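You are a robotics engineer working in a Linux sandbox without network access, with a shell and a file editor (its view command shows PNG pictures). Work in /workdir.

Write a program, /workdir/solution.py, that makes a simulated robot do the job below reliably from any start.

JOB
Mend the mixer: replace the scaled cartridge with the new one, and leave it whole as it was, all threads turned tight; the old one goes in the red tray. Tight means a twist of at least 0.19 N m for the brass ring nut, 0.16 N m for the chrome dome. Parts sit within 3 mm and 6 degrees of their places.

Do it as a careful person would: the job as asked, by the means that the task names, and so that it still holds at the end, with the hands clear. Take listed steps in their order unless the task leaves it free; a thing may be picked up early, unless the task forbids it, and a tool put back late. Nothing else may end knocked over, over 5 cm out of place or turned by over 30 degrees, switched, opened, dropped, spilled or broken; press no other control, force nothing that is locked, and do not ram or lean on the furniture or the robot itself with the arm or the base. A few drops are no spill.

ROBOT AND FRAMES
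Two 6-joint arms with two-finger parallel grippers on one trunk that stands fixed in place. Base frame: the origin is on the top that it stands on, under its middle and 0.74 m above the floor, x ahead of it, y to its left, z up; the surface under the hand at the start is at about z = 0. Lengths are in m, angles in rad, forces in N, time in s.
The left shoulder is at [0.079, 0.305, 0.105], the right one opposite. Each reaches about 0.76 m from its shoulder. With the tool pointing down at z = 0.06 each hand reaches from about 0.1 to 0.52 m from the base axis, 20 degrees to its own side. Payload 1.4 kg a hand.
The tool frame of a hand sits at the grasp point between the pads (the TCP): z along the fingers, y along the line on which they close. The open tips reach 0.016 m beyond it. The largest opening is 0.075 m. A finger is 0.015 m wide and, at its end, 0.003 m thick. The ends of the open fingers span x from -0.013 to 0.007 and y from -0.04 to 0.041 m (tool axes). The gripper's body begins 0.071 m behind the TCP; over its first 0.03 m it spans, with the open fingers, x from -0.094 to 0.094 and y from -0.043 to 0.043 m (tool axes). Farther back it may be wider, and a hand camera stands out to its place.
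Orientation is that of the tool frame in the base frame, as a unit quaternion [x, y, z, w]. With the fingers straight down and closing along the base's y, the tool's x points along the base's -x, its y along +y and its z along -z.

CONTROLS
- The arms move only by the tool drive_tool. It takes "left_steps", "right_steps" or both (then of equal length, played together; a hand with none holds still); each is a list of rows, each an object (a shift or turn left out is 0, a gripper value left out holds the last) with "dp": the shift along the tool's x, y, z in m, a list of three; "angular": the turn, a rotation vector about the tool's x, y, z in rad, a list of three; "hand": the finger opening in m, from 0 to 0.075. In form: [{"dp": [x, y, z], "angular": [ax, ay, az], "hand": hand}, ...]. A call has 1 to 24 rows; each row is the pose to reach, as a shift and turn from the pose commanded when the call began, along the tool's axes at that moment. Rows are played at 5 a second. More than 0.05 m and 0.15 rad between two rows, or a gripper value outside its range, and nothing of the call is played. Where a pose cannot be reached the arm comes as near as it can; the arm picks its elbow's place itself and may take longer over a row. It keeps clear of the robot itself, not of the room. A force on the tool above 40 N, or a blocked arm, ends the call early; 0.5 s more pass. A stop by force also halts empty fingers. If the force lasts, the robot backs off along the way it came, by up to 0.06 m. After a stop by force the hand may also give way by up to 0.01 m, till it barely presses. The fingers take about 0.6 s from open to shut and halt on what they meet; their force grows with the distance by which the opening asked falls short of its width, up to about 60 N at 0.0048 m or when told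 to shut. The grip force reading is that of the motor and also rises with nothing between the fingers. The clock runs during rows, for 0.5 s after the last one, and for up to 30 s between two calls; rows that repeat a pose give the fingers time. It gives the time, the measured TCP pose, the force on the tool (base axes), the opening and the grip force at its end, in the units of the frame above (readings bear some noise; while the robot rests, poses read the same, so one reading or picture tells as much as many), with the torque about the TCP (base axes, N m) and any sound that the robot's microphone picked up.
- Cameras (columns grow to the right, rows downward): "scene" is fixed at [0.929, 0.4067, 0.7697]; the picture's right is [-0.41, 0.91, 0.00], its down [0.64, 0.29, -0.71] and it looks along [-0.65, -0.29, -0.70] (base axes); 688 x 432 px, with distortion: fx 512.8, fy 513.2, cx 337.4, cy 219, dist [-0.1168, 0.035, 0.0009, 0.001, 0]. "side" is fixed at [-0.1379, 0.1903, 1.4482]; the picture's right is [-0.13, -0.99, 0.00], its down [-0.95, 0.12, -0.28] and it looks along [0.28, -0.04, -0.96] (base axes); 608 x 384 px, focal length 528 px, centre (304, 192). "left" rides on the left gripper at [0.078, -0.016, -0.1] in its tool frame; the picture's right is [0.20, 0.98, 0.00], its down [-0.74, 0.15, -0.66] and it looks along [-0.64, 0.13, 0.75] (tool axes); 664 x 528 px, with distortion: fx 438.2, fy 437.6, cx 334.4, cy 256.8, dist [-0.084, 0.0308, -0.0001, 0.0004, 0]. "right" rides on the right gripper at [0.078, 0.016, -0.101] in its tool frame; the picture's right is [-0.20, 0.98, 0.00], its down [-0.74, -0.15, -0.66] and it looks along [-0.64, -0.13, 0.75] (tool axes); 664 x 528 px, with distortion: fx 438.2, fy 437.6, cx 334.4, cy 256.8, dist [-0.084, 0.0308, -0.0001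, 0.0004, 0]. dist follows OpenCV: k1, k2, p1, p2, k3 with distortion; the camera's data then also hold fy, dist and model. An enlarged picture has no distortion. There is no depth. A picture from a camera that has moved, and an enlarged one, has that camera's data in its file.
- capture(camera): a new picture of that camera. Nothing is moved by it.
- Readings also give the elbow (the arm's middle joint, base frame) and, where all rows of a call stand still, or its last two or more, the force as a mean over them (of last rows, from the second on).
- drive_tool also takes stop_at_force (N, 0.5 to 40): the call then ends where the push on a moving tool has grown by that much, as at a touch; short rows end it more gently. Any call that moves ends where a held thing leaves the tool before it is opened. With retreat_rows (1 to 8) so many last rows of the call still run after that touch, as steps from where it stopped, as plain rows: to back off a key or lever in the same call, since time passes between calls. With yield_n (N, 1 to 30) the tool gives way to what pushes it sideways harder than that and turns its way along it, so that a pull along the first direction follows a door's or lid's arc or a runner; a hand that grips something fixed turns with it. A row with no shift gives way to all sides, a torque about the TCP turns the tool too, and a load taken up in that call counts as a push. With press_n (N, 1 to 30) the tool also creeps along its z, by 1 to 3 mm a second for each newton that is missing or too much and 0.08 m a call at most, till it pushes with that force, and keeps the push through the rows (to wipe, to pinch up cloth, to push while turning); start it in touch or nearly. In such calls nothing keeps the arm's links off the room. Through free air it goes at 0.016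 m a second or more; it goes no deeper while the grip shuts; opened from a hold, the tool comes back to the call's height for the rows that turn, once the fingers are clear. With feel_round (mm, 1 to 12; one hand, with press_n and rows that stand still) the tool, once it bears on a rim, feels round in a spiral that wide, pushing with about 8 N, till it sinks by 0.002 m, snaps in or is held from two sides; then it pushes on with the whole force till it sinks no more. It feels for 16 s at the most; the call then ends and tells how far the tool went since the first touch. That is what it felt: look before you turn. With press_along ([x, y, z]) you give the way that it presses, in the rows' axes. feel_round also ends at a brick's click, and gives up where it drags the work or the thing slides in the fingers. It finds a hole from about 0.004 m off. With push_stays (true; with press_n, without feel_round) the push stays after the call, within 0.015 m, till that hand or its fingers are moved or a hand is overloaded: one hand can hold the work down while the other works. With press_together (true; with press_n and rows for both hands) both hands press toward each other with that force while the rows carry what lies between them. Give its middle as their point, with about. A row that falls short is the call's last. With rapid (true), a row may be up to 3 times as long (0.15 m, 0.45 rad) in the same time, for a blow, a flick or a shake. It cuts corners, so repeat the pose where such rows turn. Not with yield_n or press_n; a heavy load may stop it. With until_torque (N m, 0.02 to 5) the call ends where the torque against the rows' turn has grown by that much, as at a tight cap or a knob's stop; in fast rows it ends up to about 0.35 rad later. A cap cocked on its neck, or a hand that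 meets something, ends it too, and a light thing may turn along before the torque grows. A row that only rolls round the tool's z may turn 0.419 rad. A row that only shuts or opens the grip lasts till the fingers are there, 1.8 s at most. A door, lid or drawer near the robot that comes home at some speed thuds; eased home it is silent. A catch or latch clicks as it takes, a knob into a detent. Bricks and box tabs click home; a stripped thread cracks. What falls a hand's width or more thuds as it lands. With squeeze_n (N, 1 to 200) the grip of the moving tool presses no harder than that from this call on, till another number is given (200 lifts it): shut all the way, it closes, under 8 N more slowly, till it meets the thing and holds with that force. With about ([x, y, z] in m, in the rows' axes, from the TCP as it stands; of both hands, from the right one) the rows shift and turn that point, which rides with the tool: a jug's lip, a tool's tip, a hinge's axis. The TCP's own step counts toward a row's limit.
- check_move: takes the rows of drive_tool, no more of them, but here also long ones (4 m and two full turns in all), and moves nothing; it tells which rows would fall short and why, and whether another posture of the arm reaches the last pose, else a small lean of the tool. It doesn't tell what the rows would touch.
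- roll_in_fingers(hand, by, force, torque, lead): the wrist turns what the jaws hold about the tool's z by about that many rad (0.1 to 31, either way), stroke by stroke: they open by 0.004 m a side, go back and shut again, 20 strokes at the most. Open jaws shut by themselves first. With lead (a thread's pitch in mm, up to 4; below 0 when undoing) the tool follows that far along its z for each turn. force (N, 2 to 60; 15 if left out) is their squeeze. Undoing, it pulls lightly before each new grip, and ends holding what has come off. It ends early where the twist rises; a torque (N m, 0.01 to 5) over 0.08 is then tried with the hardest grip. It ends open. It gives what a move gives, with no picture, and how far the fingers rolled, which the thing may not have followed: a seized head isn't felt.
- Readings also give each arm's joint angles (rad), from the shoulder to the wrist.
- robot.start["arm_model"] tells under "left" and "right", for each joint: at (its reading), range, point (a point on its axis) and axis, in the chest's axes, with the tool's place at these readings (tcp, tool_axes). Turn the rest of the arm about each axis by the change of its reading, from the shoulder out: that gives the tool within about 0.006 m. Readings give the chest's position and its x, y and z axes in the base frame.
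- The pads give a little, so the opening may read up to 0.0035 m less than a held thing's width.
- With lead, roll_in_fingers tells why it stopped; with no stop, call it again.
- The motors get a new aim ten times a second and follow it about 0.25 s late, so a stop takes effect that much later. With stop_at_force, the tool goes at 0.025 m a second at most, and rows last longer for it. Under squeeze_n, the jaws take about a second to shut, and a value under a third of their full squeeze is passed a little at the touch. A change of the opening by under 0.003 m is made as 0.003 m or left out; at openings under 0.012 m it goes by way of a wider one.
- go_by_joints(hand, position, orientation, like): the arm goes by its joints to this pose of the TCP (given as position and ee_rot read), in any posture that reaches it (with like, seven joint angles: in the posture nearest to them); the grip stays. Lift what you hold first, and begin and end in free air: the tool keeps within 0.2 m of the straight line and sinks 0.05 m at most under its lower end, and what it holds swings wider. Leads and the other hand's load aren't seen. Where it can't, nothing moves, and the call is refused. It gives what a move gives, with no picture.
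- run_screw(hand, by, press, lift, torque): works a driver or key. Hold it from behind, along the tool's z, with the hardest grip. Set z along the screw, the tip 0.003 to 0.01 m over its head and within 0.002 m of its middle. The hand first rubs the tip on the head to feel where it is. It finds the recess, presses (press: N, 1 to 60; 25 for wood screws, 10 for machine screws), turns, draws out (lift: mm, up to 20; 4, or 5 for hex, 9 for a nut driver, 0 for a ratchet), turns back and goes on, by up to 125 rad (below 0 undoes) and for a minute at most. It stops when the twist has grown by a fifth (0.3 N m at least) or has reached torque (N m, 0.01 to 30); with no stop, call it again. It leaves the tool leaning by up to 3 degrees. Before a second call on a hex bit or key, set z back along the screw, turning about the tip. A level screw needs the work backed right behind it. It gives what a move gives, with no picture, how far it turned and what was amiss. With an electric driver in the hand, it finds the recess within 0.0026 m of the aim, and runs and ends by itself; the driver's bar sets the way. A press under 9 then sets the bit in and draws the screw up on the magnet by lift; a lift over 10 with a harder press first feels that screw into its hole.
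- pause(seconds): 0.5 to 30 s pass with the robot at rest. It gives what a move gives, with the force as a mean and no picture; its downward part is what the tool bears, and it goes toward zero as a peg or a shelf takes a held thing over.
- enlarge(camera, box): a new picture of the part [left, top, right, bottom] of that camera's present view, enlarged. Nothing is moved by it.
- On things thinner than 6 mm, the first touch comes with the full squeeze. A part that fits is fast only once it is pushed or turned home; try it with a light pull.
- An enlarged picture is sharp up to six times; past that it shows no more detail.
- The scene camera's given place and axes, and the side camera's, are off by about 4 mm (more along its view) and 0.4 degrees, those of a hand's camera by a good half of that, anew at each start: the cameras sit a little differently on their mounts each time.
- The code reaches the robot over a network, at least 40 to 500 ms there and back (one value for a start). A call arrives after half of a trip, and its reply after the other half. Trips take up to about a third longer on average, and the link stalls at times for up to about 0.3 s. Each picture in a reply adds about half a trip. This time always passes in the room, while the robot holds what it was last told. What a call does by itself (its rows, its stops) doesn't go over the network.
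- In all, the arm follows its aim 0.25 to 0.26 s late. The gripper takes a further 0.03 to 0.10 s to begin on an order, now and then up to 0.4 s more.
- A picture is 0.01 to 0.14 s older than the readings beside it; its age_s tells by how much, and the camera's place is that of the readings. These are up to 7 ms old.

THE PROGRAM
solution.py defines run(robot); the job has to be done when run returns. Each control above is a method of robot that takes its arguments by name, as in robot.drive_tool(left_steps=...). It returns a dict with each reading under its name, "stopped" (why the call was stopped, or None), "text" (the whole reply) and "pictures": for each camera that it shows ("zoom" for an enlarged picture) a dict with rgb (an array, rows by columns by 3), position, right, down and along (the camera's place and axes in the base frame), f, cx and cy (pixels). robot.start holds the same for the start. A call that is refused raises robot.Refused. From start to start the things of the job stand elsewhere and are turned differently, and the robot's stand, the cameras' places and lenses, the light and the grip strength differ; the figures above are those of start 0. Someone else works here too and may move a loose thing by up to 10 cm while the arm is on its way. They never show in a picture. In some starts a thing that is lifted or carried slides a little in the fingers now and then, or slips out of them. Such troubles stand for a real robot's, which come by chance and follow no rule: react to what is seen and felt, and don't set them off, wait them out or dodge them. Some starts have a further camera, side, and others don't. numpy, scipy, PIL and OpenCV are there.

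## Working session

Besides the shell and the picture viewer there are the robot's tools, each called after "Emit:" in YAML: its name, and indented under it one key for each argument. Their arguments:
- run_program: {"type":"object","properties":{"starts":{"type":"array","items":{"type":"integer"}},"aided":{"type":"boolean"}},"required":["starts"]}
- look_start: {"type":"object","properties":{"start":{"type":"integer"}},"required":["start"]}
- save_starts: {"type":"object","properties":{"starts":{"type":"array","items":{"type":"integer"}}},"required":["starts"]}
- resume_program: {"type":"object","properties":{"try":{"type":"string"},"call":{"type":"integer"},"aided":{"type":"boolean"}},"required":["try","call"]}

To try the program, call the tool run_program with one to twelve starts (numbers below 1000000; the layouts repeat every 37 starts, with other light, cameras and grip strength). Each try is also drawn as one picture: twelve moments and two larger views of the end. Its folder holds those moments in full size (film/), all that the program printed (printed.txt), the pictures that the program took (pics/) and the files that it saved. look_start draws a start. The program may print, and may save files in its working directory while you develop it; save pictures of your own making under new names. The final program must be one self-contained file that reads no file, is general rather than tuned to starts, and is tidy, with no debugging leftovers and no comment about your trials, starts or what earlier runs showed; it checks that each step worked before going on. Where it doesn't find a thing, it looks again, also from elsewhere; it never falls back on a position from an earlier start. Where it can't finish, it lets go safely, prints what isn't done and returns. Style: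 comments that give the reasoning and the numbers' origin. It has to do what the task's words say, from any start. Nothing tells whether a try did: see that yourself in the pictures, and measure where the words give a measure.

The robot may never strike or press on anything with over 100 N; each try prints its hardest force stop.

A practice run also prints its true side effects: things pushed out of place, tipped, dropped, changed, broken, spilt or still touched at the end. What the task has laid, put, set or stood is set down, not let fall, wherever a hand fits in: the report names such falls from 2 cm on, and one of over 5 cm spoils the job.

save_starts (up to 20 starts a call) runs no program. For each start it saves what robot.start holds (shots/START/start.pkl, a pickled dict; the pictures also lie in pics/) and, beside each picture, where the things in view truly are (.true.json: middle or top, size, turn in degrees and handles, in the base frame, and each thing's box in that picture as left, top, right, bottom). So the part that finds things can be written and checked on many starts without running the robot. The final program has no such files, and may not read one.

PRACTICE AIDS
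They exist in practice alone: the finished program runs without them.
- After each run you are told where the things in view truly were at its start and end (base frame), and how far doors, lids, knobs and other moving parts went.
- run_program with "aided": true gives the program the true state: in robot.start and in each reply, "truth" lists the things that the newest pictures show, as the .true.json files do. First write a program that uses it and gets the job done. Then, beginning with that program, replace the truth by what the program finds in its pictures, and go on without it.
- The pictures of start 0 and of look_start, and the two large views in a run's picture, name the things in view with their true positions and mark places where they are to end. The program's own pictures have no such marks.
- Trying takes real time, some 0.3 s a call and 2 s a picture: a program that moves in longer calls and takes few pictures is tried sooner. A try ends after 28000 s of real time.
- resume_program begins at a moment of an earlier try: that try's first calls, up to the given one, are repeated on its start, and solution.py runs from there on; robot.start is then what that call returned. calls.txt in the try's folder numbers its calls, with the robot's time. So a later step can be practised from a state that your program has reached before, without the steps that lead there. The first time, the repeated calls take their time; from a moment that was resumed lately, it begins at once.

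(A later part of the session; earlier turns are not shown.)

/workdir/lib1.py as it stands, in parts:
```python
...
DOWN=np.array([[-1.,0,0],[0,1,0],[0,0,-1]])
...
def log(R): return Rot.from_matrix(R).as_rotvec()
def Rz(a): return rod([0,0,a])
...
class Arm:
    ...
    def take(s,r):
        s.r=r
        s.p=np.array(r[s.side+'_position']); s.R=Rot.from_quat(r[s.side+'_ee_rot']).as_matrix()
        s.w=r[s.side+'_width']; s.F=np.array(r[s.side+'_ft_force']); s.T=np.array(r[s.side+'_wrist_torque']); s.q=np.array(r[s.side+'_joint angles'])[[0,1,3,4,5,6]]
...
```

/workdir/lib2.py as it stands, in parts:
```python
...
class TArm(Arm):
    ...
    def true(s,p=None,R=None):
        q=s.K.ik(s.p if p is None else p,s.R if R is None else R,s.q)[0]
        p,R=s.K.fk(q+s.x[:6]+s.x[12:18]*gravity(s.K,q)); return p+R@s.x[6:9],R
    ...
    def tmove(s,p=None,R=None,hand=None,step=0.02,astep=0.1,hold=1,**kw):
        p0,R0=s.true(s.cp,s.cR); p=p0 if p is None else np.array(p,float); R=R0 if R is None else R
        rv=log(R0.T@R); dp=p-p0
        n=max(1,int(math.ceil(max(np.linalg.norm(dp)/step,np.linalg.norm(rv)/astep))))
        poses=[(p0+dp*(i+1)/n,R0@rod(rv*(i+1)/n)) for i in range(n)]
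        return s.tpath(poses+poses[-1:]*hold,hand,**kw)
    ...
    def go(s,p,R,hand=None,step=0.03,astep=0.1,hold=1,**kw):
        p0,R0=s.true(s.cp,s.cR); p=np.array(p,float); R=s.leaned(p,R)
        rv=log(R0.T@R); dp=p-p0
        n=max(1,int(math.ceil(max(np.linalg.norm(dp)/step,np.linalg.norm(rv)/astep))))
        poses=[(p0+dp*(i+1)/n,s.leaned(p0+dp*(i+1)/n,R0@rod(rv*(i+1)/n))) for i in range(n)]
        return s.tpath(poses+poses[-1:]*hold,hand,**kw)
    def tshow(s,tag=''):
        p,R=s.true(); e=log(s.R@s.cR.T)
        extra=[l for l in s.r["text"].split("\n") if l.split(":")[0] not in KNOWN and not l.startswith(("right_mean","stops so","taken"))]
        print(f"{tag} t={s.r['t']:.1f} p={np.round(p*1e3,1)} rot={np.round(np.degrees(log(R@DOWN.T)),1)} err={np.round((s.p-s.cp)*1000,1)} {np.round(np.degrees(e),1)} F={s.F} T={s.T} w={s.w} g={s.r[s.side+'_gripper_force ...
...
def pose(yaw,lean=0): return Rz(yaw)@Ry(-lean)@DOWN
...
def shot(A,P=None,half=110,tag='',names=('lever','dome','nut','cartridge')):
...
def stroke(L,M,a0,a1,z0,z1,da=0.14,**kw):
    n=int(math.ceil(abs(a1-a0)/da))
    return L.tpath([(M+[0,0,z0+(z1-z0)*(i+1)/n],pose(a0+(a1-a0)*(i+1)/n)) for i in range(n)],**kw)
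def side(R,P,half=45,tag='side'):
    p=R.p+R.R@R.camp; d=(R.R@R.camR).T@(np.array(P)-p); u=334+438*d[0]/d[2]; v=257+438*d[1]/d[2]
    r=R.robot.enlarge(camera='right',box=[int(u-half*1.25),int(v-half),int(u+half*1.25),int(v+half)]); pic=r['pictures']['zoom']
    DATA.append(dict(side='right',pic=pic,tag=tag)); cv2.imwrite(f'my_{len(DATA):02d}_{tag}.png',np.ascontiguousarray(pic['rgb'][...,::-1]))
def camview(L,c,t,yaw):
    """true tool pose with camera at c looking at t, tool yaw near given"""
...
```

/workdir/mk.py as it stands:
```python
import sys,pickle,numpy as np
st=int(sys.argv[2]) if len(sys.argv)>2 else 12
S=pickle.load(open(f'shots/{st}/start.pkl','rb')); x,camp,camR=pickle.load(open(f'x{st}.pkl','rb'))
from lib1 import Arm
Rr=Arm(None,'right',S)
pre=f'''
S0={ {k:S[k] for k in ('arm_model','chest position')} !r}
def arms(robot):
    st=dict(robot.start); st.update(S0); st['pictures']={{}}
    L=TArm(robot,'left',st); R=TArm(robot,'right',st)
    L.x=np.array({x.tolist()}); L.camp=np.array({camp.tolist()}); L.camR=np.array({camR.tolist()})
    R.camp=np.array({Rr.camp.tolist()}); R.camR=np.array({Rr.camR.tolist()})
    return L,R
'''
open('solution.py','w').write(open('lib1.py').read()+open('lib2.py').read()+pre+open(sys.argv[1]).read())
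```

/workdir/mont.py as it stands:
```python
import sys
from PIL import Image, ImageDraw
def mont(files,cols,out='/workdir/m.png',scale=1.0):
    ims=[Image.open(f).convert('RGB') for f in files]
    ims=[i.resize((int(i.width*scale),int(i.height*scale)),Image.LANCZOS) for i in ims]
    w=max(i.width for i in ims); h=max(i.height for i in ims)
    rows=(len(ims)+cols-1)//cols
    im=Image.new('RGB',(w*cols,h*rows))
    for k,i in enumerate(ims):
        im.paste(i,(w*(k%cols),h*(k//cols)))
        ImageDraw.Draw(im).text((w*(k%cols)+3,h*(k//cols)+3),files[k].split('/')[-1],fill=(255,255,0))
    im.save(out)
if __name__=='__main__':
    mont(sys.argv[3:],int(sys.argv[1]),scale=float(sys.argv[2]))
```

```bash
cd /workdir; cut -c1-215 runs/014_start12/printed.txt | head -9; python3 mont.py 4 0.6 runs/014_start12/my_*.png
```

```text
 t=282.9 p=[334.4 194.6 180.4] rot=[-5.6 -6.7 74.5] err=[0. 0. 0.] [0. 0. 0.] F=[1.7 0.  0.6] T=[0.   0.02 0.  ] w=0.0355 g=26.0
    truth brass ring nut [0.25, 0.004, 0.029] yaw -116.0 tilt 1 z [0.02, 0.038] [0.037, 0.037, 0.018] {}
set t=293.5 p=[250.7  -0.8  36.3] rot=[  0.   -0.4 -28.7] err=[0. 0. 0.] [0. 0. 0.] F=[-0.2  1.8  0.6] T=[-0.07  0.   -0.02] w=0.0355 g=26.2 stopped in row 7 (left hand): the force on the tool changed by as much as 
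    truth brass ring nut [0.251, 0.004, 0.019] yaw -116.0 tilt 0 z [0.01, 0.028] [0.037, 0.037, 0.018] {}
    truth brass ring nut [0.251, 0.004, 0.019] yaw -116.0 tilt 0 z [0.01, 0.028] [0.037, 0.037, 0.018] {}
grip t=306.9 p=[333.  196.1 137.4] rot=[ -2.5 -17.  -17.3] err=[ 0.2  0.4 -1.5] [ 0.1  0.1 -0.2] F=[ 0.2 -0.5  0.5] T=[-0.02  0.03  0.06] w=0.0237 g=50.5 left_mean force: [0.33, -0.23, 1.04]
pull t=309.3 p=[332.9 195.8 141.2] rot=[ -2.4 -16.4 -17.4] err=[-0.1  0.2 -5.8] [ 0.3  0.6 -0.3] F=[ -0.5   1.  -13.5] T=[-0.02 -0.11 -0.04] w=0.0237 g=49.8 left_mean force: [-2.12, 1.12, -14.51]
    truth scaled cartridge [0.335, 0.194, 0.115] yaw -180.0 tilt 1 z [0.079, 0.152] [0.035, 0.037, 0.073] {}
pull t=311.8 p=[332.9 195.7 149. ] rot=[ -2.4 -16.3 -17.3] err=[-0.1  0.1 -6. ] [ 0.3  0.7 -0.2] F=[ -1.6   1.6 -13. ] T=[-0.01 -0.12  0.01] w=0.0237 g=50.5 left_mean force: [-1.08, 0.75, -14.3]
```

View /workdir/m.png

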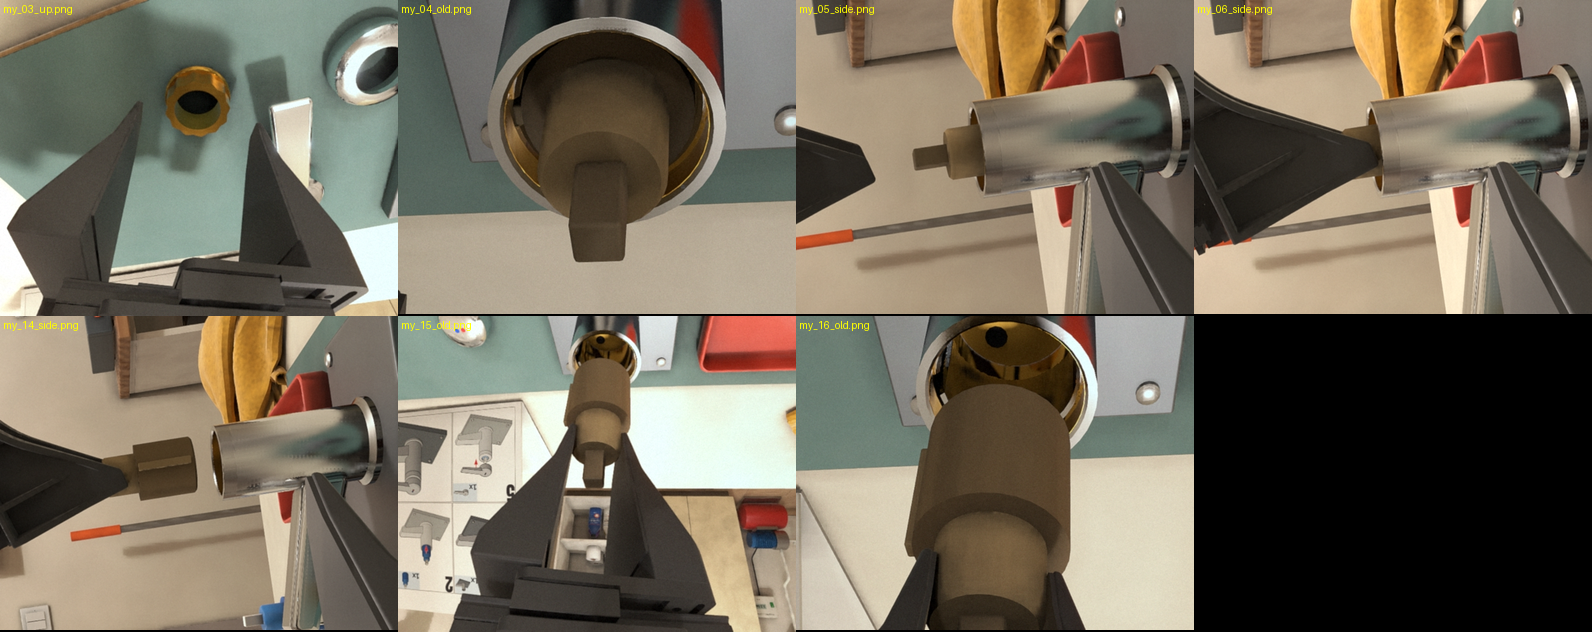

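```bash
cd /workdir; cat > e10.py <<'E'
M=np.array([0.335,0.195,0])
def run(robot):
    L,R=arms(robot); L.tshow()
    L.go(M+[0,0,0.21],pose(-0.3,0.3)); L.go([0.36,0.36,0.21],pose(0.2,0.3)); L.go([0.36,0.36,0.09],pose(0.2,0.3)); 
    L.tmove([0.36,0.36,0.06],stop_at_force=5,step=0.003); L.tshow('set'); shot(L,names=['scaled'],tag='tray')
    L.tmove(hand=0.06,hold=3); L.go([0.36,0.36,0.2],pose(0.2,0.3)); shot(L,names=['scaled'],tag='tray')
    for c in ([-0.0,0,0.3],[-0.02,0.05,0.28],[-0.06,0.0,0.28],[-0.02,-0.05,0.28]):
        p,Rt=camview(L,M+c,M+[0.02,0,0.11],0); print(p,log(Rt@DOWN.T)); L.go(p,Rt,hand=0.075); shot(L,M+[0,0,0.11],70,tag='bore',names=[])
    N=np.array([0.228,0.402,0])
    L.go([0.26,0.4,0.2],pose(0.6));
    for yaw in (0.6,1.5,-0.3):
        L.go(N+[0,0,0.14],pose(yaw)); shot(L,N+[0,0,0.05],100,tag='new',names=['new'])
E
python3 mk.py e10.py; tail -1 runs/014_start12/calls.txt
```

```text
200 325.3 s enlarge
```

Emit:
resume_program:
  try: "014_start12"
  call: 200
  aided: true

```text
start 12: the program ran to its end; ended at 358 s after 23 calls; force stops 0; side effects: none; picture: runs/015_start12/film.png
truly, at the start (base frame, m): new cartridge middle [0.228, 0.402, 0.047], turned -3.0 degrees; chrome dome middle [0.335, 0.195, 0.126], turned -180.0 degrees; tap lever middle [0.299, 0.195, 0.152], turned -180.0 degrees; scrap top [0.36, 0.345, 0.014], turned -90.0 degrees; red tray middle [0.36, 0.345, 0.023], turned -90.0 degrees; basin mixer middle [0.317, 0.195, 0.064], turned -180.0 degrees; tap board middle [0.32, 0.12, 0.005], turned -90.0 degrees; basin mixer leaflet middle [0.574, -0.143, 0.133], turned -87.0 degrees; yellow t-shirt middle [0.49, 0.532, 0.022], its own corners (two of the hem, then the upper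 outer ends) [[0.513, 0.481, 0.003], [0.484, 0.536, 0.002], [0.552, 0.564, 0.001], [0.375, 0.488, 0.002]], the middle of its top edge [0.455, 0.577, 0.002], 22% lying open
truly, at the end (base frame, m): new cartridge middle [0.228, 0.402, 0.047], turned -3.0 degrees; brass ring nut middle [0.251, 0.004, 0.019], turned -116.0 degrees; chrome dome middle [0.256, 0.105, 0.018], turned -77.0 degrees; tap lever middle [0.31, 0.052, 0.026], turned 180.0 degrees; scaled cartridge middle [0.362, 0.357, 0.051], turned -151.0 degrees; scrap top [0.36, 0.345, 0.014], turned -90.0 degrees; red tray middle [0.36, 0.345, 0.023], turned -90.0 degrees; basin mixer middle [0.317, 0.195, 0.064], turned -180.0 degrees; yellow t-shirt middle [0.49, 0.532, 0.022], its own corners (two of the hem, then the upper outer ends) [[0.513, 0.481, 0.003], [0.484, 0.536, 0.002], [0.552, 0.564, 0.001], [0.375, 0.488, 0.002]], the middle of its top edge [0.455, 0.577, 0.002], 22% lying open; tap board middle [0.32, 0.12, 0.005], turned -90.0 degrees; basin mixer leaflet middle [0.574, -0.143, 0.133], turned -87.0 degrees
 t=325.3 p=[333.5 195.3 194. ] rot=[ -2.5 -17.1 -17.3] err=[0. 0. 0.] [0. 0. 0.] F=[-0.8  0.4 -2. ] T=[ 0.01  0.02 -0.02] w=0.0237 g=49.8 2.46 times; it has an f, cx and cy of its own
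set t=332.7 p=[358.5 360.6  75.1] rot=[  1.8 -16.8  11.6] err=[0. 0. 0.] [0. 0. 0.] F=[ 0.8 -0.8  0.6] T=[0.02 0.   0.02] w=0.0237 g=50.6 stopped in row 7 (left hand): the force on the tool changed by as much as was asked; the commanded pose now lies on the row's line, as far along as the tool got
    truth scaled cartridge [0.362, 0.357, 0.051] yaw -151.0 tilt 0 z [0.014, 0.087] [0.035, 0.037, 0.073] {}
    truth scaled cartridge [0.362, 0.357, 0.051] yaw -151.0 tilt 0 z [0.014, 0.087] [0.035, 0.037, 0.073] {}
[0.3416 0.1925 0.1711] [-0.1361  0.5986 -0.0263]
[0.3364 0.2073 0.1584] [-0.3715  0.4685 -0.1875]
[0.3236 0.1925 0.1604] [-0.1288  0.2641 -0.0473]
[0.3369 0.1779 0.1571] [0.1053 0.4626 0.1168]
    truth new cartridge [0.228, 0.402, 0.047] yaw -3.0 tilt 0 z [0.01, 0.083] [0.035, 0.037, 0.073] {}
    truth new cartridge [0.228, 0.402, 0.047] yaw -3.0 tilt 0 z [0.01, 0.083] [0.035, 0.037, 0.073] {}
    truth new cartridge [0.228, 0.402, 0.047] yaw -3.0 tilt 0 z [0.01, 0.083] [0.035, 0.037, 0.073] {}
```

```bash
cd /workdir; python3 mont.py 3 0.75 runs/015_start12/my_*.png
```

```text
(no output)
```

View /workdir/m.png

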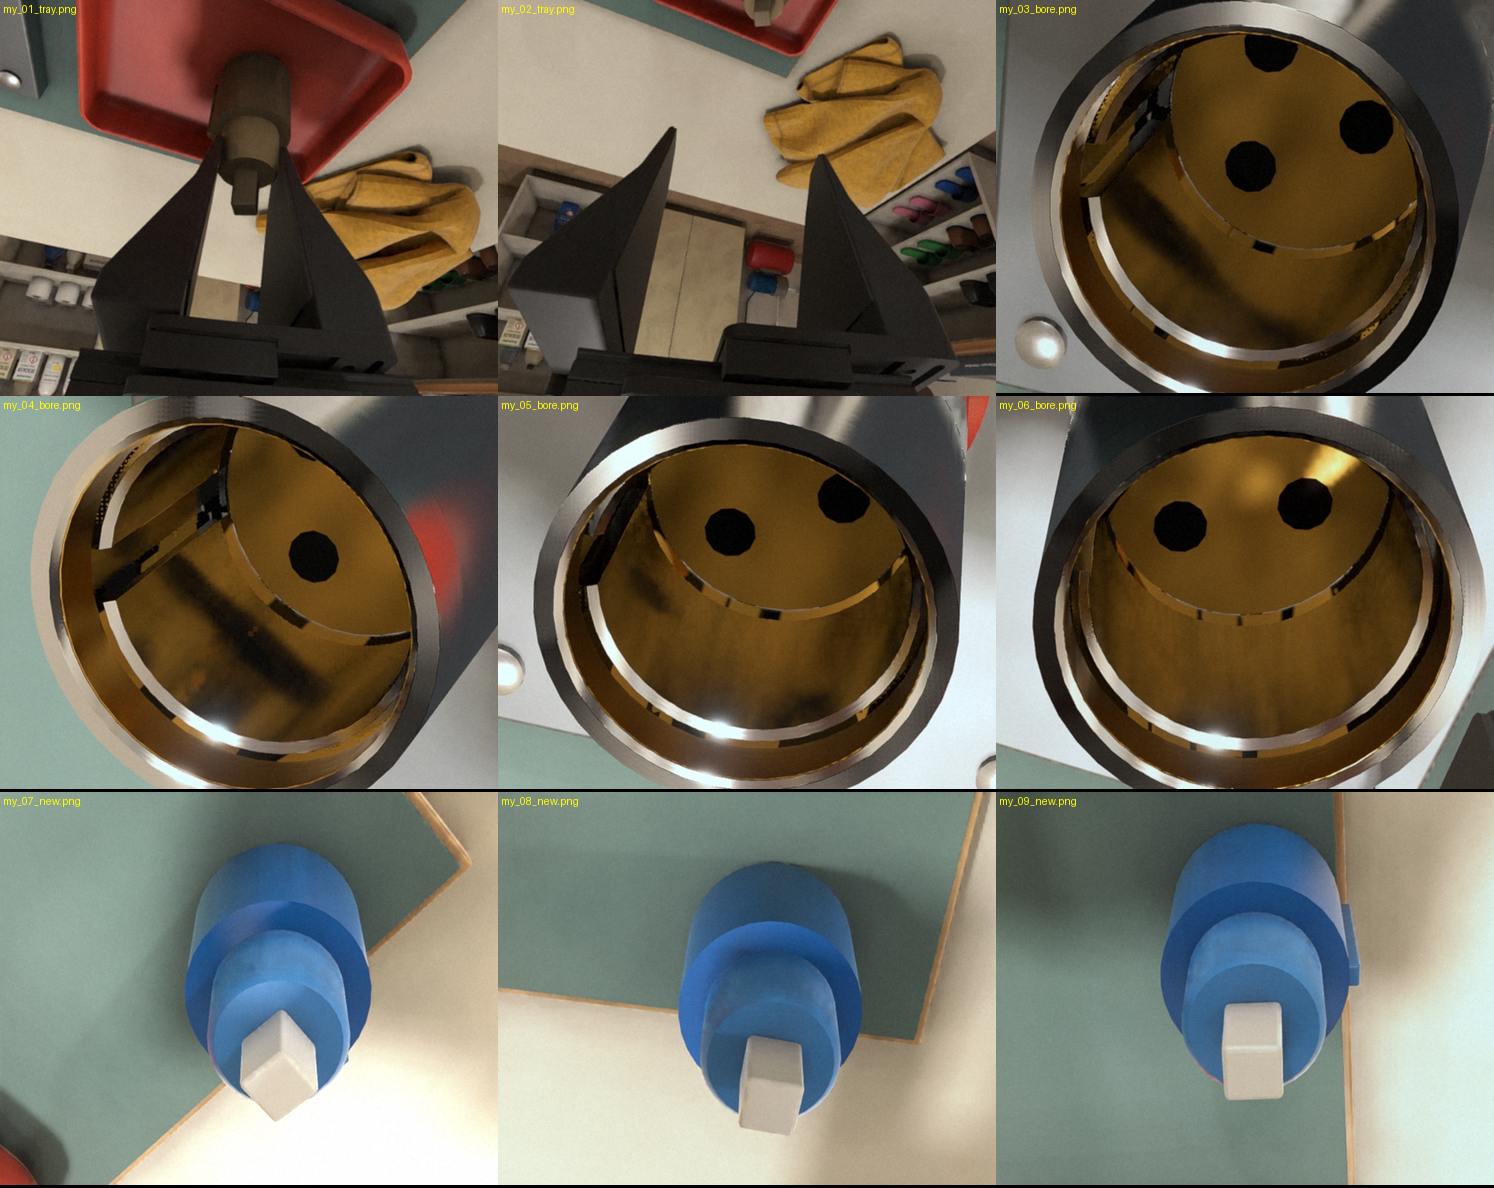

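```bash
cd /workdir; cat > e11.py <<'E'
M=np.array([0.335,0.195,0])
def run(robot):
    L,R=arms(robot); L.tshow()
    N=np.array([0.228,0.402,0])
    a=1.75; lean=0.3
    G=pose(a,lean)@[-0.002,0,-0.014]
    L.go(N+G+[0,0,0.12],pose(a,lean),hand=0.05); L.tmove(N+G+[0,0,0.059],step=0.01); shot(L,tag='pre',names=['new']); L.tmove(hand=0.0,hold=4,squeeze_n=50); L.tshow('grip'); shot(L,tag='grip',names=['new'])
    L.tmove(N+G+[0,0,0.1]); L.go(N+G+[0,0,0.2],pose(a,lean))
    b=a-math.radians(177); G=pose(b,lean)@[-0.002,0,-0.014]
    L.go(N+[0.05,-0.05,0.2],pose(0,lean)); L.go(M+G+[0,0,0.2],pose(b,lean)); L.tmove(M+G+[0,0,0.173],pose(b,lean)); L.tshow('over'); shot(L,tag='over',names=['new']);  shot(L,M+[0,0,0.15],130,tag='over',names=[]); side(R,M+[0,0,0.15],90)
E
python3 mk.py e11.py; tail -1 runs/015_start12/calls.txt
```

```text
223 357.9 s enlarge
```

Emit:
resume_program:
  try: "015_start12"
  call: 223
  aided: true

```text
start 12: the program ran to its end; ended at 383 s after 13 calls; force stops 0; side effects: bm new is still touched; picture: runs/016_start12/film.png
truly, at the start (base frame, m): new cartridge middle [0.228, 0.402, 0.047], turned -3.0 degrees; chrome dome middle [0.335, 0.195, 0.126], turned -180.0 degrees; tap lever middle [0.299, 0.195, 0.152], turned -180.0 degrees; scrap top [0.36, 0.345, 0.014], turned -90.0 degrees; red tray middle [0.36, 0.345, 0.023], turned -90.0 degrees; basin mixer middle [0.317, 0.195, 0.064], turned -180.0 degrees; tap board middle [0.32, 0.12, 0.005], turned -90.0 degrees; basin mixer leaflet middle [0.574, -0.143, 0.133], turned -87.0 degrees; yellow t-shirt middle [0.49, 0.532, 0.022], its own corners (two of the hem, then the upper outer ends) [[0.513, 0.481, 0.003], [0.484, 0.536, 0.002], [0.552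, 0.564, 0.001], [0.375, 0.488, 0.002]], the middle of its top edge [0.455, 0.577, 0.002], 22% lying open
truly, at the end (base frame, m): new cartridge middle [0.334, 0.189, 0.161], turned -180.0 degrees; brass ring nut middle [0.251, 0.004, 0.019], turned -116.0 degrees; chrome dome middle [0.256, 0.105, 0.018], turned -77.0 degrees; tap lever middle [0.31, 0.052, 0.026], turned 180.0 degrees; scaled cartridge middle [0.362, 0.357, 0.051], turned -151.0 degrees; scrap top [0.36, 0.345, 0.014], turned -90.0 degrees; basin mixer middle [0.317, 0.195, 0.064], turned -180.0 degrees; tap board middle [0.32, 0.12, 0.005], turned -90.0 degrees; red tray middle [0.36, 0.345, 0.023], turned -90.0 degrees; basin mixer leaflet middle [0.574, -0.143, 0.133], turned -87.0 degrees; yellow t-shirt middle [0.49, 0.532, 0.022], its own corners (two of the hem, then the upper outer ends) [[0.513, 0.481, 0.003], [0.484, 0.536, 0.002], [0.552, 0.564, 0.001], [0.375, 0.488, 0.002]], the middle of its top edge [0.455, 0.577, 0.002], 22% lying open
 t=357.9 p=[229.5 402.7 139.3] rot=[ -0.1  -0.4 -17. ] err=[0. 0. 0.] [0. 0. 0.] F=[1.6 0.9 0.1] T=[0.04 0.02 0.  ] w=0.0747 g=0.1 3.17 times; it has an f, cx and cy of its own
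    truth new cartridge [0.228, 0.402, 0.047] yaw -3.0 tilt 0 z [0.01, 0.083] [0.035, 0.037, 0.073] {}
grip t=368.5 p=[227.3 398.5  73.7] rot=[ 15.2 -12.4  99.1] err=[-1.1 -1.3  0.7] [-0.   0.2 -0.3] F=[-0.1  0.1  0.2] T=[-0.01 -0.02  0.01] w=0.0237 g=48.2 left_mean force: [-0.06, 0.05, 0.19]
    truth new cartridge [0.228, 0.402, 0.047] yaw -3.0 tilt 1 z [0.01, 0.083] [0.035, 0.037, 0.073] {}
over t=381.8 p=[332.4 196.5 186.5] rot=[-11.4 -14.  -76.1] err=[-2.1 -0.7 -0.5] [0.4 0.3 0. ] F=[ 2.  -1.1  1.7] T=[0.02 0.02 0.01] w=0.0237 g=47.6
    truth new cartridge [0.334, 0.189, 0.161] yaw -180.0 tilt 1 z [0.124, 0.198] [0.035, 0.037, 0.073] {}
```

```bash
cd /workdir; python3 mont.py 5 0.48 runs/016_start12/my_*.png
```

```text
(no output)
```

View /workdir/m.png

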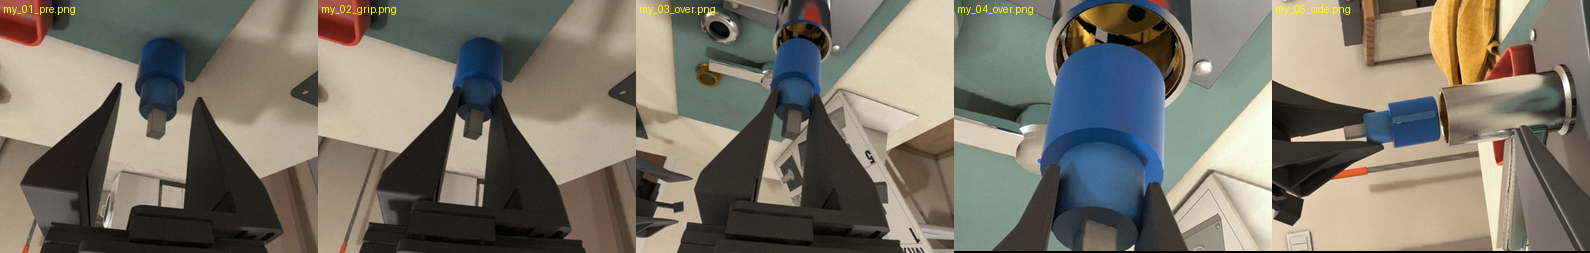

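```bash
cd /workdir; cat > e12.py <<'E'
M=np.array([0.335,0.195,0])
def tr(r,n): return [t for t in r['truth'] if n in t['name']][0]
def run(robot):
    L,R=arms(robot)
    p0,R0=L.true(); t=tr(robot.capture(camera='left'),'new'); c=np.array(t['centre'])
    p0=p0+np.r_[(M-c)[:2],0]
    for dx,dy,a in [(0,0,0),(2,0,0),(0,3,0),(-4,0,0),(0,0,6),(0,0,12),(0,0,0)]:
        Ra=Rz(math.radians(a)); p=M+Ra@(p0-M)+[dx*1e-3,dy*1e-3,0]
        L.tmove(p,Ra@R0,step=0.005); t0=tr(robot.capture(camera='left'),'new')
        L.tmove(p-[0,0,0.024],step=0.002,stop_at_force=8); t=tr(robot.capture(camera='left'),'new')
        print(dx,dy,a,t0['centre'],t0['yaw'],'->',t['centre'],t['yaw'],t['tilt'],t['foot_top_z'],L.F,np.round(L.true()[0]*1e3,1),bool(L.r['stopped']))
        if L.r['stopped'] and t['foot_top_z'][0]>0.104:
            q=L.true()[0]; L.tmove([p[0],p[1],q[2]-0.005],step=0.002,hold=3); t=tr(robot.capture(camera='left'),'new')
            print('    more',t['centre'],t['yaw'],t['tilt'],t['foot_top_z'],L.F,np.round(L.true()[0]*1e3,1))
        L.tmove(p,step=0.004)
    for k in range(1,15):
        L.tmove(p-[0,0,0.02+0.003*k],step=0.002,hold=2); t=tr(robot.capture(camera='left'),'new'); print(k,t['centre'],t['yaw'],t['tilt'],t['foot_top_z'],L.F,np.round(L.true()[0]*1e3,1),L.r.get('heard'))
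        if L.F[2]>30: break
    side(R,M+[0,0,0.13],70)
E
python3 mk.py e12.py; tail -1 runs/016_start12/calls.txt
```

```text
236 382.7 s enlarge
```

Emit:
resume_program:
  try: "016_start12"
  call: 236
  aided: true

```text
start 12: the program ran to its end; ended at 469 s after 69 calls; force stops 0; side effects: bm new is still touched; picture: runs/017_start12/film.png
truly, at the start (base frame, m): new cartridge middle [0.228, 0.402, 0.047], turned -3.0 degrees; chrome dome middle [0.335, 0.195, 0.126], turned -180.0 degrees; tap lever middle [0.299, 0.195, 0.152], turned -180.0 degrees; scrap top [0.36, 0.345, 0.014], turned -90.0 degrees; red tray middle [0.36, 0.345, 0.023], turned -90.0 degrees; basin mixer middle [0.317, 0.195, 0.064], turned -180.0 degrees; tap board middle [0.32, 0.12, 0.005], turned -90.0 degrees; basin mixer leaflet middle [0.574, -0.143, 0.133], turned -87.0 degrees; yellow t-shirt middle [0.49, 0.532, 0.022], its own corners (two of the hem, then the upper outer ends) [[0.513, 0.481, 0.003], [0.484, 0.536, 0.002], [0.552, 0.564, 0.001], [0.375, 0.488, 0.002]], the middle of its top edge [0.455, 0.577, 0.002], 22% lying open
truly, at the end (base frame, m): new cartridge middle [0.335, 0.194, 0.113], turned -179.0 degrees; brass ring nut middle [0.251, 0.004, 0.019], turned -116.0 degrees; chrome dome middle [0.256, 0.105, 0.018], turned -77.0 degrees; tap lever middle [0.31, 0.052, 0.026], turned 180.0 degrees; scaled cartridge middle [0.362, 0.357, 0.05], turned -151.0 degrees; scrap top [0.36, 0.345, 0.014], turned -90.0 degrees; basin mixer middle [0.317, 0.195, 0.064], turned -180.0 degrees; tap board middle [0.32, 0.12, 0.005], turned -90.0 degrees; red tray middle [0.36, 0.345, 0.022], turned -90.0 degrees; basin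 mixer leaflet middle [0.574, -0.143, 0.133], turned -87.0 degrees; yellow t-shirt middle [0.49, 0.532, 0.022], its own corners (two of the hem, then the upper outer ends) [[0.513, 0.481, 0.003], [0.484, 0.536, 0.002], [0.552, 0.564, 0.001], [0.375, 0.488, 0.002]], the middle of its top edge [0.455, 0.577, 0.002], 22% lying open
0 0 0 [0.336, 0.194, 0.161] -180.0 -> [0.335, 0.194, 0.138] -180.0 1 [0.101, 0.175] [-1.6  0.1 -1.2] [333.6 201.8 163.2] True
2 0 0 [0.337, 0.194, 0.161] -180.0 -> [0.335, 0.194, 0.138] -180.0 0 [0.101, 0.175] [ 1.1 -0.2  1.9] [334.  201.9 163.1] True
0 3 0 [0.335, 0.198, 0.161] -180.0 -> [0.335, 0.195, 0.138] -180.0 1 [0.101, 0.175] [ 3.2 -0.4  2. ] [333.1 203.4 163.4] False
-4 0 0 [0.332, 0.196, 0.161] -180.0 -> [0.334, 0.194, 0.138] -179.0 1 [0.101, 0.175] [ 3.4 -1.3  3.7] [331.9 201.7 163.6] False
0 0 6 [0.334, 0.195, 0.161] -174.0 -> [0.334, 0.195, 0.143] -174.0 1 [0.106, 0.179] [-2.6  0.2 -2.5] [331.9 201.9 168.1] True
    more [0.334, 0.195, 0.142] -174.0 1 [0.105, 0.179] [-2.1  0.2 10.3] [331.8 202.7 166.9]
0 0 12 [0.336, 0.196, 0.16] -167.0 -> [0.335, 0.195, 0.143] -167.0 1 [0.106, 0.18] [-2.6  0.7 -0.4] [331.8 202.4 168.2] True
    more [0.335, 0.195, 0.143] -167.0 1 [0.106, 0.179] [ 0.5  0.4 10.8] [331.5 201.9 167.2]
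0 0 0 [0.336, 0.195, 0.161] -179.0 -> [0.335, 0.195, 0.138] -179.0 0 [0.101, 0.175] [ 0.7 -0.9  1.6] [333.6 202.5 163.3] True
1 [0.334, 0.195, 0.138] -179.0 0 [0.101, 0.175] [1.4 1.  0.4] [333.  202.3 163.6] None
2 [0.334, 0.195, 0.138] -179.0 1 [0.101, 0.175] [1.9 0.2 8.8] [332.9 202.6 163. ] None
3 [0.334, 0.195, 0.137] -179.0 1 [0.1, 0.174] [-0.2 -0.1 11.3] [332.9 202.5 161.4] None
4 [0.335, 0.195, 0.134] -179.0 1 [0.097, 0.171] [-1.3  0.2 11.4] [333.2 202.2 158.4] None
5 [0.335, 0.195, 0.132] -179.0 1 [0.095, 0.169] [-0.6  0.1 15.2] [333.1 202.4 156.5] None
6 [0.335, 0.194, 0.13] -179.0 2 [0.093, 0.168] [-0.7 -0.2 16.6] [332.9 202.  154.6] None
7 [0.335, 0.194, 0.128] -179.0 2 [0.091, 0.165] [-1.6  1.2 17.7] [333.2 201.9 152. ] None
8 [0.335, 0.194, 0.124] -179.0 1 [0.087, 0.162] [-1.5  0.3 17.2] [333.3 202.1 148.4] None
9 [0.335, 0.194, 0.122] -179.0 1 [0.085, 0.159] [-1.   0.3 17. ] [332.9 201.3 146. ] None
10 [0.335, 0.194, 0.119] -179.0 1 [0.082, 0.156] [-1.1  1.9 16.8] [333.2 201.3 142.9] None
11 [0.335, 0.194, 0.115] -179.0 1 [0.078, 0.152] [-2.   1.1 17.5] [333.3 201.5 139.4] None
12 [0.335, 0.194, 0.113] -179.0 1 [0.076, 0.15] [-0.3  0.7 17.2] [333.3 201.2 136.7] None
13 [0.335, 0.194, 0.113] -179.0 1 [0.076, 0.15] [-0.5  1.  22. ] [333.2 201.8 135.2] None
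14 [0.335, 0.194, 0.113] -179.0 1 [0.076, 0.15] [-0.9  0.7 23.8] [332.6 201.5 132.4] None
```

```bash
cd /workdir; head -14 runs/017_start12/printed.txt
```

```text
0 0 0 [0.336, 0.194, 0.161] -180.0 -> [0.335, 0.194, 0.138] -180.0 1 [0.101, 0.175] [-1.6  0.1 -1.2] [333.6 201.8 163.2] True
2 0 0 [0.337, 0.194, 0.161] -180.0 -> [0.335, 0.194, 0.138] -180.0 0 [0.101, 0.175] [ 1.1 -0.2  1.9] [334.  201.9 163.1] True
0 3 0 [0.335, 0.198, 0.161] -180.0 -> [0.335, 0.195, 0.138] -180.0 1 [0.101, 0.175] [ 3.2 -0.4  2. ] [333.1 203.4 163.4] False
-4 0 0 [0.332, 0.196, 0.161] -180.0 -> [0.334, 0.194, 0.138] -179.0 1 [0.101, 0.175] [ 3.4 -1.3  3.7] [331.9 201.7 163.6] False
0 0 6 [0.334, 0.195, 0.161] -174.0 -> [0.334, 0.195, 0.143] -174.0 1 [0.106, 0.179] [-2.6  0.2 -2.5] [331.9 201.9 168.1] True
    more [0.334, 0.195, 0.142] -174.0 1 [0.105, 0.179] [-2.1  0.2 10.3] [331.8 202.7 166.9]
0 0 12 [0.336, 0.196, 0.16] -167.0 -> [0.335, 0.195, 0.143] -167.0 1 [0.106, 0.18] [-2.6  0.7 -0.4] [331.8 202.4 168.2] True
    more [0.335, 0.195, 0.143] -167.0 1 [0.106, 0.179] [ 0.5  0.4 10.8] [331.5 201.9 167.2]
0 0 0 [0.336, 0.195, 0.161] -179.0 -> [0.335, 0.195, 0.138] -179.0 0 [0.101, 0.175] [ 0.7 -0.9  1.6] [333.6 202.5 163.3] True
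1 [0.334, 0.195, 0.138] -179.0 0 [0.101, 0.175] [1.4 1.  0.4] [333.  202.3 163.6] None
2 [0.334, 0.195, 0.138] -179.0 1 [0.101, 0.175] [1.9 0.2 8.8] [332.9 202.6 163. ] None
3 [0.334, 0.195, 0.137] -179.0 1 [0.1, 0.174] [-0.2 -0.1 11.3] [332.9 202.5 161.4] None
4 [0.335, 0.195, 0.134] -179.0 1 [0.097, 0.171] [-1.3  0.2 11.4] [333.2 202.2 158.4] None
5 [0.335, 0.195, 0.132] -179.0 1 [0.095, 0.169] [-0.6  0.1 15.2] [333.1 202.4 156.5] None
```

```bash
cd /workdir; cat >> lib2.py <<'E'
def tr(robot,n,r=None):
    r=r or robot.capture(camera='left')
    t=[t for t in r['truth'] if n in t['name']]
    return t[0] if t else dict(centre=[0,0,0],yaw=0,tilt=0,foot_top_z=[0,0])
def ts(t): return f"{t['centre']} y{t['yaw']} t{t['tilt']} {t['foot_top_z']}"
E
cat > e13.py <<'E'
M=np.array([0.335,0.195,0])
def run(robot):
    L,R=arms(robot)
    p0,R0=L.true(); L.tmove(hand=0.05,hold=3); L.tmove(p0+[0,0,0.05]); L.go([0.25,0,0.19],pose(-0.5),hand=0.06); L.go([0.25,0,0.07],pose(-0.5)); L.tmove([0.25,0,0.036],step=0.01)
    L.tmove(hand=0.0,hold=3,squeeze_n=30); L.tshow('grip'); L.go([0.25,0,0.185],pose(-0.5)); L.go([0.3,0.1,0.185],pose(0.8)); L.go(M+[0,0,0.185],pose(1.3)); L.go(M+[0,0,0.172],pose(1.3));L.tmove(M+[0,0,0.166],pose(1.3))
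    p0,R0=L.true(); t=tr(robot,'nut'); c=np.array(t['centre']); print(ts(t)); shot(L,M+[0,0,0.14],110,tag='nut',names=[])
    p0=p0+np.r_[(M-c)[:2],0]
    for dx,dy in [(0,0),(1,0),(2,0),(0,2),(-3,0),(0,-4),(0,0)]:
        p=p0+[dx*1e-3,dy*1e-3,0]
        L.tmove(p,R0,step=0.005); t0=tr(robot,'nut')
        L.tmove(p-[0,0,0.024],step=0.002,stop_at_force=6); t=tr(robot,'nut')
        print(dx,dy,ts(t0),'->',ts(t),L.F,np.round(L.true()[0]*1e3,1),bool(L.r['stopped']))
        q=L.true()[0]; L.tmove([p[0],p[1],q[2]-0.003],step=0.002,hold=3); t=tr(robot,'nut')
        print('    more',ts(t),L.F,np.round(L.true()[0]*1e3,1))
        L.tmove(p,step=0.004)
E
python3 mk.py e13.py; tail -1 runs/017_start12/calls.txt
```

```text
305 468.4 s enlarge
```

Emit:
resume_program:
  try: "017_start12"
  call: 305
  aided: true

```text
start 12: the program ran to its end; ended at 559 s after 62 calls; force stops 0; side effects: bm nut is still touched; picture: runs/018_start12/film.png
truly, at the start (base frame, m): new cartridge middle [0.228, 0.402, 0.047], turned -3.0 degrees; chrome dome middle [0.335, 0.195, 0.126], turned -180.0 degrees; tap lever middle [0.299, 0.195, 0.152], turned -180.0 degrees; scrap top [0.36, 0.345, 0.014], turned -90.0 degrees; red tray middle [0.36, 0.345, 0.023], turned -90.0 degrees; basin mixer middle [0.317, 0.195, 0.064], turned -180.0 degrees; tap board middle [0.32, 0.12, 0.005], turned -90.0 degrees; basin mixer leaflet middle [0.574, -0.143, 0.133], turned -87.0 degrees; yellow t-shirt middle [0.49, 0.532, 0.022], its own corners (two of the hem, then the upper outer ends) [[0.513, 0.481, 0.003], [0.484, 0.536, 0.002], [0.552, 0.564, 0.001], [0.375, 0.488, 0.002]], the middle of its top edge [0.455, 0.577, 0.002], 22% lying open
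truly, at the end (base frame, m): new cartridge middle [0.334, 0.195, 0.113], turned -180.0 degrees; brass ring nut middle [0.336, 0.195, 0.149], turned -15.0 degrees; chrome dome middle [0.256, 0.105, 0.018], turned -77.0 degrees; tap lever middle [0.31, 0.053, 0.026], turned 178.0 degrees; scaled cartridge middle [0.362, 0.357, 0.051], turned -151.0 degrees; scrap top [0.36, 0.345, 0.014], turned -90.0 degrees; basin mixer middle [0.316, 0.196, 0.064], turned 179.0 degrees; tap board middle [0.32, 0.12, 0.005], turned -90.0 degrees; red tray middle [0.36, 0.345, 0.023], turned -90.0 degrees; basin mixer leaflet middle [0.574, -0.143, 0.133], turned -87.0 degrees; yellow t-shirt middle [0.49, 0.532, 0.022], its own corners (two of the hem, then the upper outer ends) [[0.513, 0.481, 0.003], [0.484, 0.536, 0.002], [0.552, 0.564, 0.001], [0.375, 0.488, 0.002]], the middle of its top edge [0.455, 0.577, 0.002], 22% lying open
grip t=485.2 p=[249.    1.5  27.9] rot=[  0.3   1.  -28.8] err=[-1.   1.7 -8.1] [ 0.5  0.9 -0.2] F=[ 1.2 -1.2  1.6] T=[ 0.    0.04 -0.02] w=0.0374 g=25.6 left_mean force: [0.62, -0.84, 1.64]
[0.336, 0.199, 0.149] y-13.0 t2 [0.139, 0.158]
0 0 [0.336, 0.197, 0.142] y-13.0 t3 [0.131, 0.152] -> [0.335, 0.196, 0.128] y-13.0 t3 [0.118, 0.138] [-4.5  0.9 -1.5] [334.2 193.7 136.1] True
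    more [0.335, 0.196, 0.128] y-13.0 t2 [0.117, 0.138] [2.3 0.3 9.2] [334.  192.8 135.4]
1 0 [0.337, 0.195, 0.147] y-13.0 t2 [0.137, 0.157] -> [0.334, 0.196, 0.128] y-13.0 t2 [0.118, 0.138] [-2.5  0.4 -2.3] [333.7 193.2 135.9] True
    more [0.334, 0.196, 0.128] y-13.0 t2 [0.118, 0.138] [-3.2  1.2  4.4] [334.  192.7 135.4]
2 0 [0.337, 0.195, 0.148] y-13.0 t2 [0.138, 0.158] -> [0.335, 0.196, 0.128] y-13.0 t2 [0.118, 0.138] [-3.1  0.2 -1. ] [334.  193.4 136.1] True
    more [0.335, 0.196, 0.128] y-13.0 t2 [0.118, 0.138] [-3.2  0.6  3.4] [334.5 193.2 135.4]
0 2 [0.336, 0.196, 0.148] y-13.0 t2 [0.138, 0.158] -> [0.335, 0.196, 0.127] y-13.0 t1 [0.118, 0.137] [ 2.9 -0.9  2.1] [333.8 193.3 136.1] True
    more [0.335, 0.196, 0.127] y-13.0 t1 [0.118, 0.137] [-2.4  1.5  2.9] [334.4 194.3 135.4]
-3 0 [0.333, 0.195, 0.148] y-13.0 t1 [0.139, 0.158] -> [0.335, 0.196, 0.127] y-14.0 t1 [0.118, 0.137] [-2.   1.3 -0.5] [333.9 193.1 135.6] True
    more [0.334, 0.196, 0.127] y-14.0 t1 [0.118, 0.137] [3.6 1.6 8.9] [333.4 192.9 135.2]
0 -4 [0.336, 0.192, 0.149] y-14.0 t1 [0.139, 0.158] -> [0.335, 0.192, 0.141] y-14.0 t2 [0.132, 0.151] [0.3 0.5 0.5] [334.3 188.8 149.8] True
    more [0.335, 0.192, 0.141] y-15.0 t4 [0.13, 0.151] [3.3 0.6 7.1] [334.2 188.3 148.7]
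0 0 [0.335, 0.194, 0.148] y-15.0 t3 [0.137, 0.158] -> [0.335, 0.196, 0.128] y-15.0 t3 [0.117, 0.138] [-2.5  0.9 -0.2] [334.3 193.3 135.8] True
    more [0.334, 0.196, 0.127] y-15.0 t3 [0.117, 0.138] [2.5 0.2 6.3] [333.9 192.4 135.4]
```

```bash
cd /workdir; cat > e14.py <<'E'
M=np.array([0.3345,0.1952,0])
def run(robot):
    L,R=arms(robot)
    p0,R0=L.true()
    L.tmove(p0-[0,0,0.024],step=0.002,stop_at_force=6); L.tmove(hand=0.05,hold=3); print(ts(tr(robot,'nut')))
    a0,a1=-1.9,1.3
    z=0.1425
    L.tmove(M+[0,0,z],pose(a1),step=0.003)
    for k in range(10):
        L.tmove(hand=0.0,hold=3,squeeze_n=40); L.tshow('grip')
        for j in range(2):
            stroke(L,M,a1+(a0-a1)*j/2,a1+(a0-a1)*(j+1)/2,z-0.001-0.0004*j,z-0.0014-0.0004*j,until_torque=0.25); L.tshow('  turn')
            if L.r['stopped']: break
        r=robot.capture(camera='left'); print('   ',ts(tr(robot,'nut',r)),ts(tr(robot,'basin mixer',r)))
        if L.r['stopped']: 
            for i in range(3): L.take(robot.pause(seconds=0.5)); print(L.T)
            break
        z-=0.0007
        L.tmove(hand=0.05,hold=2); stroke(L,M,a0,a1,z,z,da=0.4,rapid=True); L.tmove(hold=1)
E
python3 mk.py e14.py; tail -1 runs/018_start12/calls.txt
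```

```text
367 559.1 s drive_tool
```

Emit:
resume_program:
  try: "018_start12"
  call: 367
  aided: true

```text
start 12: the program ran to its end; ended at 647 s after 46 calls; force stops 0; side effects: bm nut is still touched; picture: runs/019_start12/film.png
truly, at the start (base frame, m): new cartridge middle [0.228, 0.402, 0.047], turned -3.0 degrees; chrome dome middle [0.335, 0.195, 0.126], turned -180.0 degrees; tap lever middle [0.299, 0.195, 0.152], turned -180.0 degrees; scrap top [0.36, 0.345, 0.014], turned -90.0 degrees; red tray middle [0.36, 0.345, 0.023], turned -90.0 degrees; basin mixer middle [0.317, 0.195, 0.064], turned -180.0 degrees; tap board middle [0.32, 0.12, 0.005], turned -90.0 degrees; basin mixer leaflet middle [0.574, -0.143, 0.133], turned -87.0 degrees; yellow t-shirt middle [0.49, 0.532, 0.022], its own corners (two of the hem, then the upper outer ends) [[0.513, 0.481, 0.003], [0.484, 0.536, 0.002], [0.552, 0.564, 0.001], [0.375, 0.488, 0.002]], the middle of its top edge [0.455, 0.577, 0.002], 22% lying open
truly, at the end (base frame, m): new cartridge middle [0.335, 0.195, 0.113], turned -180.0 degrees; brass ring nut middle [0.335, 0.196, 0.121], turned -9.0 degrees; chrome dome middle [0.256, 0.105, 0.018], turned -77.0 degrees; tap lever middle [0.31, 0.053, 0.026], turned 178.0 degrees; scaled cartridge middle [0.362, 0.357, 0.051], turned -151.0 degrees; scrap top [0.36, 0.345, 0.014], turned -90.0 degrees; basin mixer middle [0.317, 0.196, 0.064], turned 179.0 degrees; tap board middle [0.32, 0.12, 0.005], turned -90.0 degrees; red tray middle [0.36, 0.345, 0.023], turned -90.0 degrees; basin mixer leaflet middle [0.574, -0.143, 0.133], turned -87.0 degrees; yellow t-shirt middle [0.49, 0.532, 0.022], its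 own corners (two of the hem, then the upper outer ends) [[0.513, 0.481, 0.003], [0.484, 0.536, 0.002], [0.552, 0.564, 0.001], [0.375, 0.488, 0.002]], the middle of its top edge [0.455, 0.577, 0.002], 22% lying open
 141.1] rot=[ 0.1  0.3 74.3] err=[-0.1 -0.8  0. ] [-0.   0.3 -0.2] F=[-0.2 -0.3  0. ] T=[ 0.05 -0.08 -0.04] w=0.0355 g=33.5 left_mean force: [-0.71, -0.27, 0.04]
  turn t=598.9 p=[331.9 196.  140.3] rot=[  0.2   0.7 -16.8] err=[-2.6  0.9  0.6] [0.3 0.7 0.4] F=[-1.2  1.9 -0.8] T=[ 0.01 -0.03  0.06] w=0.0355 g=33.4
  turn t=602.1 p=[335.3 196.6 140.1] rot=[   0.5    0.6 -108.3] err=[0.8 1.4 0.9] [ 0.7 -0.1  0.6] F=[ 3.  -0.1  2.5] T=[-0.16 -0.19  0.03] w=0.0355 g=32.6
    [0.334, 0.196, 0.124] y160.0 t0 [0.115, 0.133] [0.316, 0.196, 0.064] y179.0 t0 [0.01, 0.118]
grip t=609.5 p=[334.1 194.2 140.4] rot=[ 0.2  0.2 74.4] err=[-0.4 -1.   0. ] [ 0.   0.2 -0.1] F=[ 0.6 -0.6  0. ] T=[ 0.01 -0.02 -0.02] w=0.0355 g=32.7 left_mean force: [0.07, -0.33, 0.13]
  turn t=612.9 p=[331.9 196.  139.9] rot=[  0.3   0.6 -17. ] err=[-2.6  0.8  0.9] [0.4 0.5 0.2] F=[ 5.1 -0.4  1.5] T=[-0.03  0.13  0.09] w=0.0355 g=32.5
  turn t=616.0 p=[335.5 196.9 139.7] rot=[   0.7    0.5 -108.2] err=[1.  1.7 1.2] [ 0.6 -0.2  0.7] F=[1.1 0.5 2.6] T=[-0.12 -0.31  0.1 ] w=0.0355 g=31.9
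    [0.335, 0.196, 0.123] y-20.0 t0 [0.114, 0.132] [0.317, 0.196, 0.064] y179.0 t0 [0.01, 0.118]
grip t=623.3 p=[334.3 194.8 139.1] rot=[ 0.1  0.3 74.3] err=[-0.2 -0.4 -0.6] [-0.   0.3 -0.2] F=[-1.7 -0.7 -0.1] T=[-0.08 -0.25  0.  ] w=0.0355 g=32.8 left_mean force: [-1.52, 0.0, 0.42]
  turn t=626.5 p=[332.6 195.8 138.4] rot=[  0.1   0.6 -16.8] err=[-1.9  0.6  0.1] [0.2 0.6 0.4] F=[-3.2  1.  -0.2] T=[ 0.26 -0.04  0.09] w=0.0355 g=32.2
  turn t=629.6 p=[335.4 196.5 138.9] rot=[   0.3    0.3 -108.5] err=[1.  1.3 1. ] [ 0.4 -0.   0.4] F=[ 4.6 -1.6  3.8] T=[0.05 0.08 0.09] w=0.0355 g=32.3
    [0.335, 0.196, 0.122] y160.0 t0 [0.113, 0.131] [0.317, 0.196, 0.064] y179.0 t0 [0.01, 0.118]
grip t=637.0 p=[334.6 194.5 139. ] rot=[ 0.1  0.3 74.2] err=[ 0.1 -0.7  0. ] [-0.   0.3 -0.3] F=[ 0.3 -0.9 -0.5] T=[ 0.06 -0.01  0.  ] w=0.0355 g=33.4 left_mean force: [0.52, -0.47, 0.36]
  turn t=640.1 p=[332.1 195.6 138.1] rot=[  0.1   0.6 -16.7] err=[-2.4  0.4  0.5] [0.2 0.6 0.5] F=[-2.6  2.6 -0.1] T=[ 0.03 -0.07  0.08] w=0.0355 g=32.4
  turn t=643.4 p=[335.1 197.8 138.3] rot=[  1.1   0.7 -97.6] err=[0. 0. 0.] [0. 0. 0.] F=[-3.6  3.7 -0.3] T=[-0.07 -0.27 -0.31] w=0.0355 g=32.3 stopped in row 12 (left hand): the torque grew by the amount asked; the commanded pose is now the measured one
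    [0.335, 0.196, 0.121] y-9.0 t0 [0.112, 0.13] [0.317, 0.196, 0.064] y179.0 t0 [0.01, 0.118]
[-0.07 -0.02 -0.22]
[-0.02  0.11 -0.19]
[ 0.    0.02 -0.15]
```

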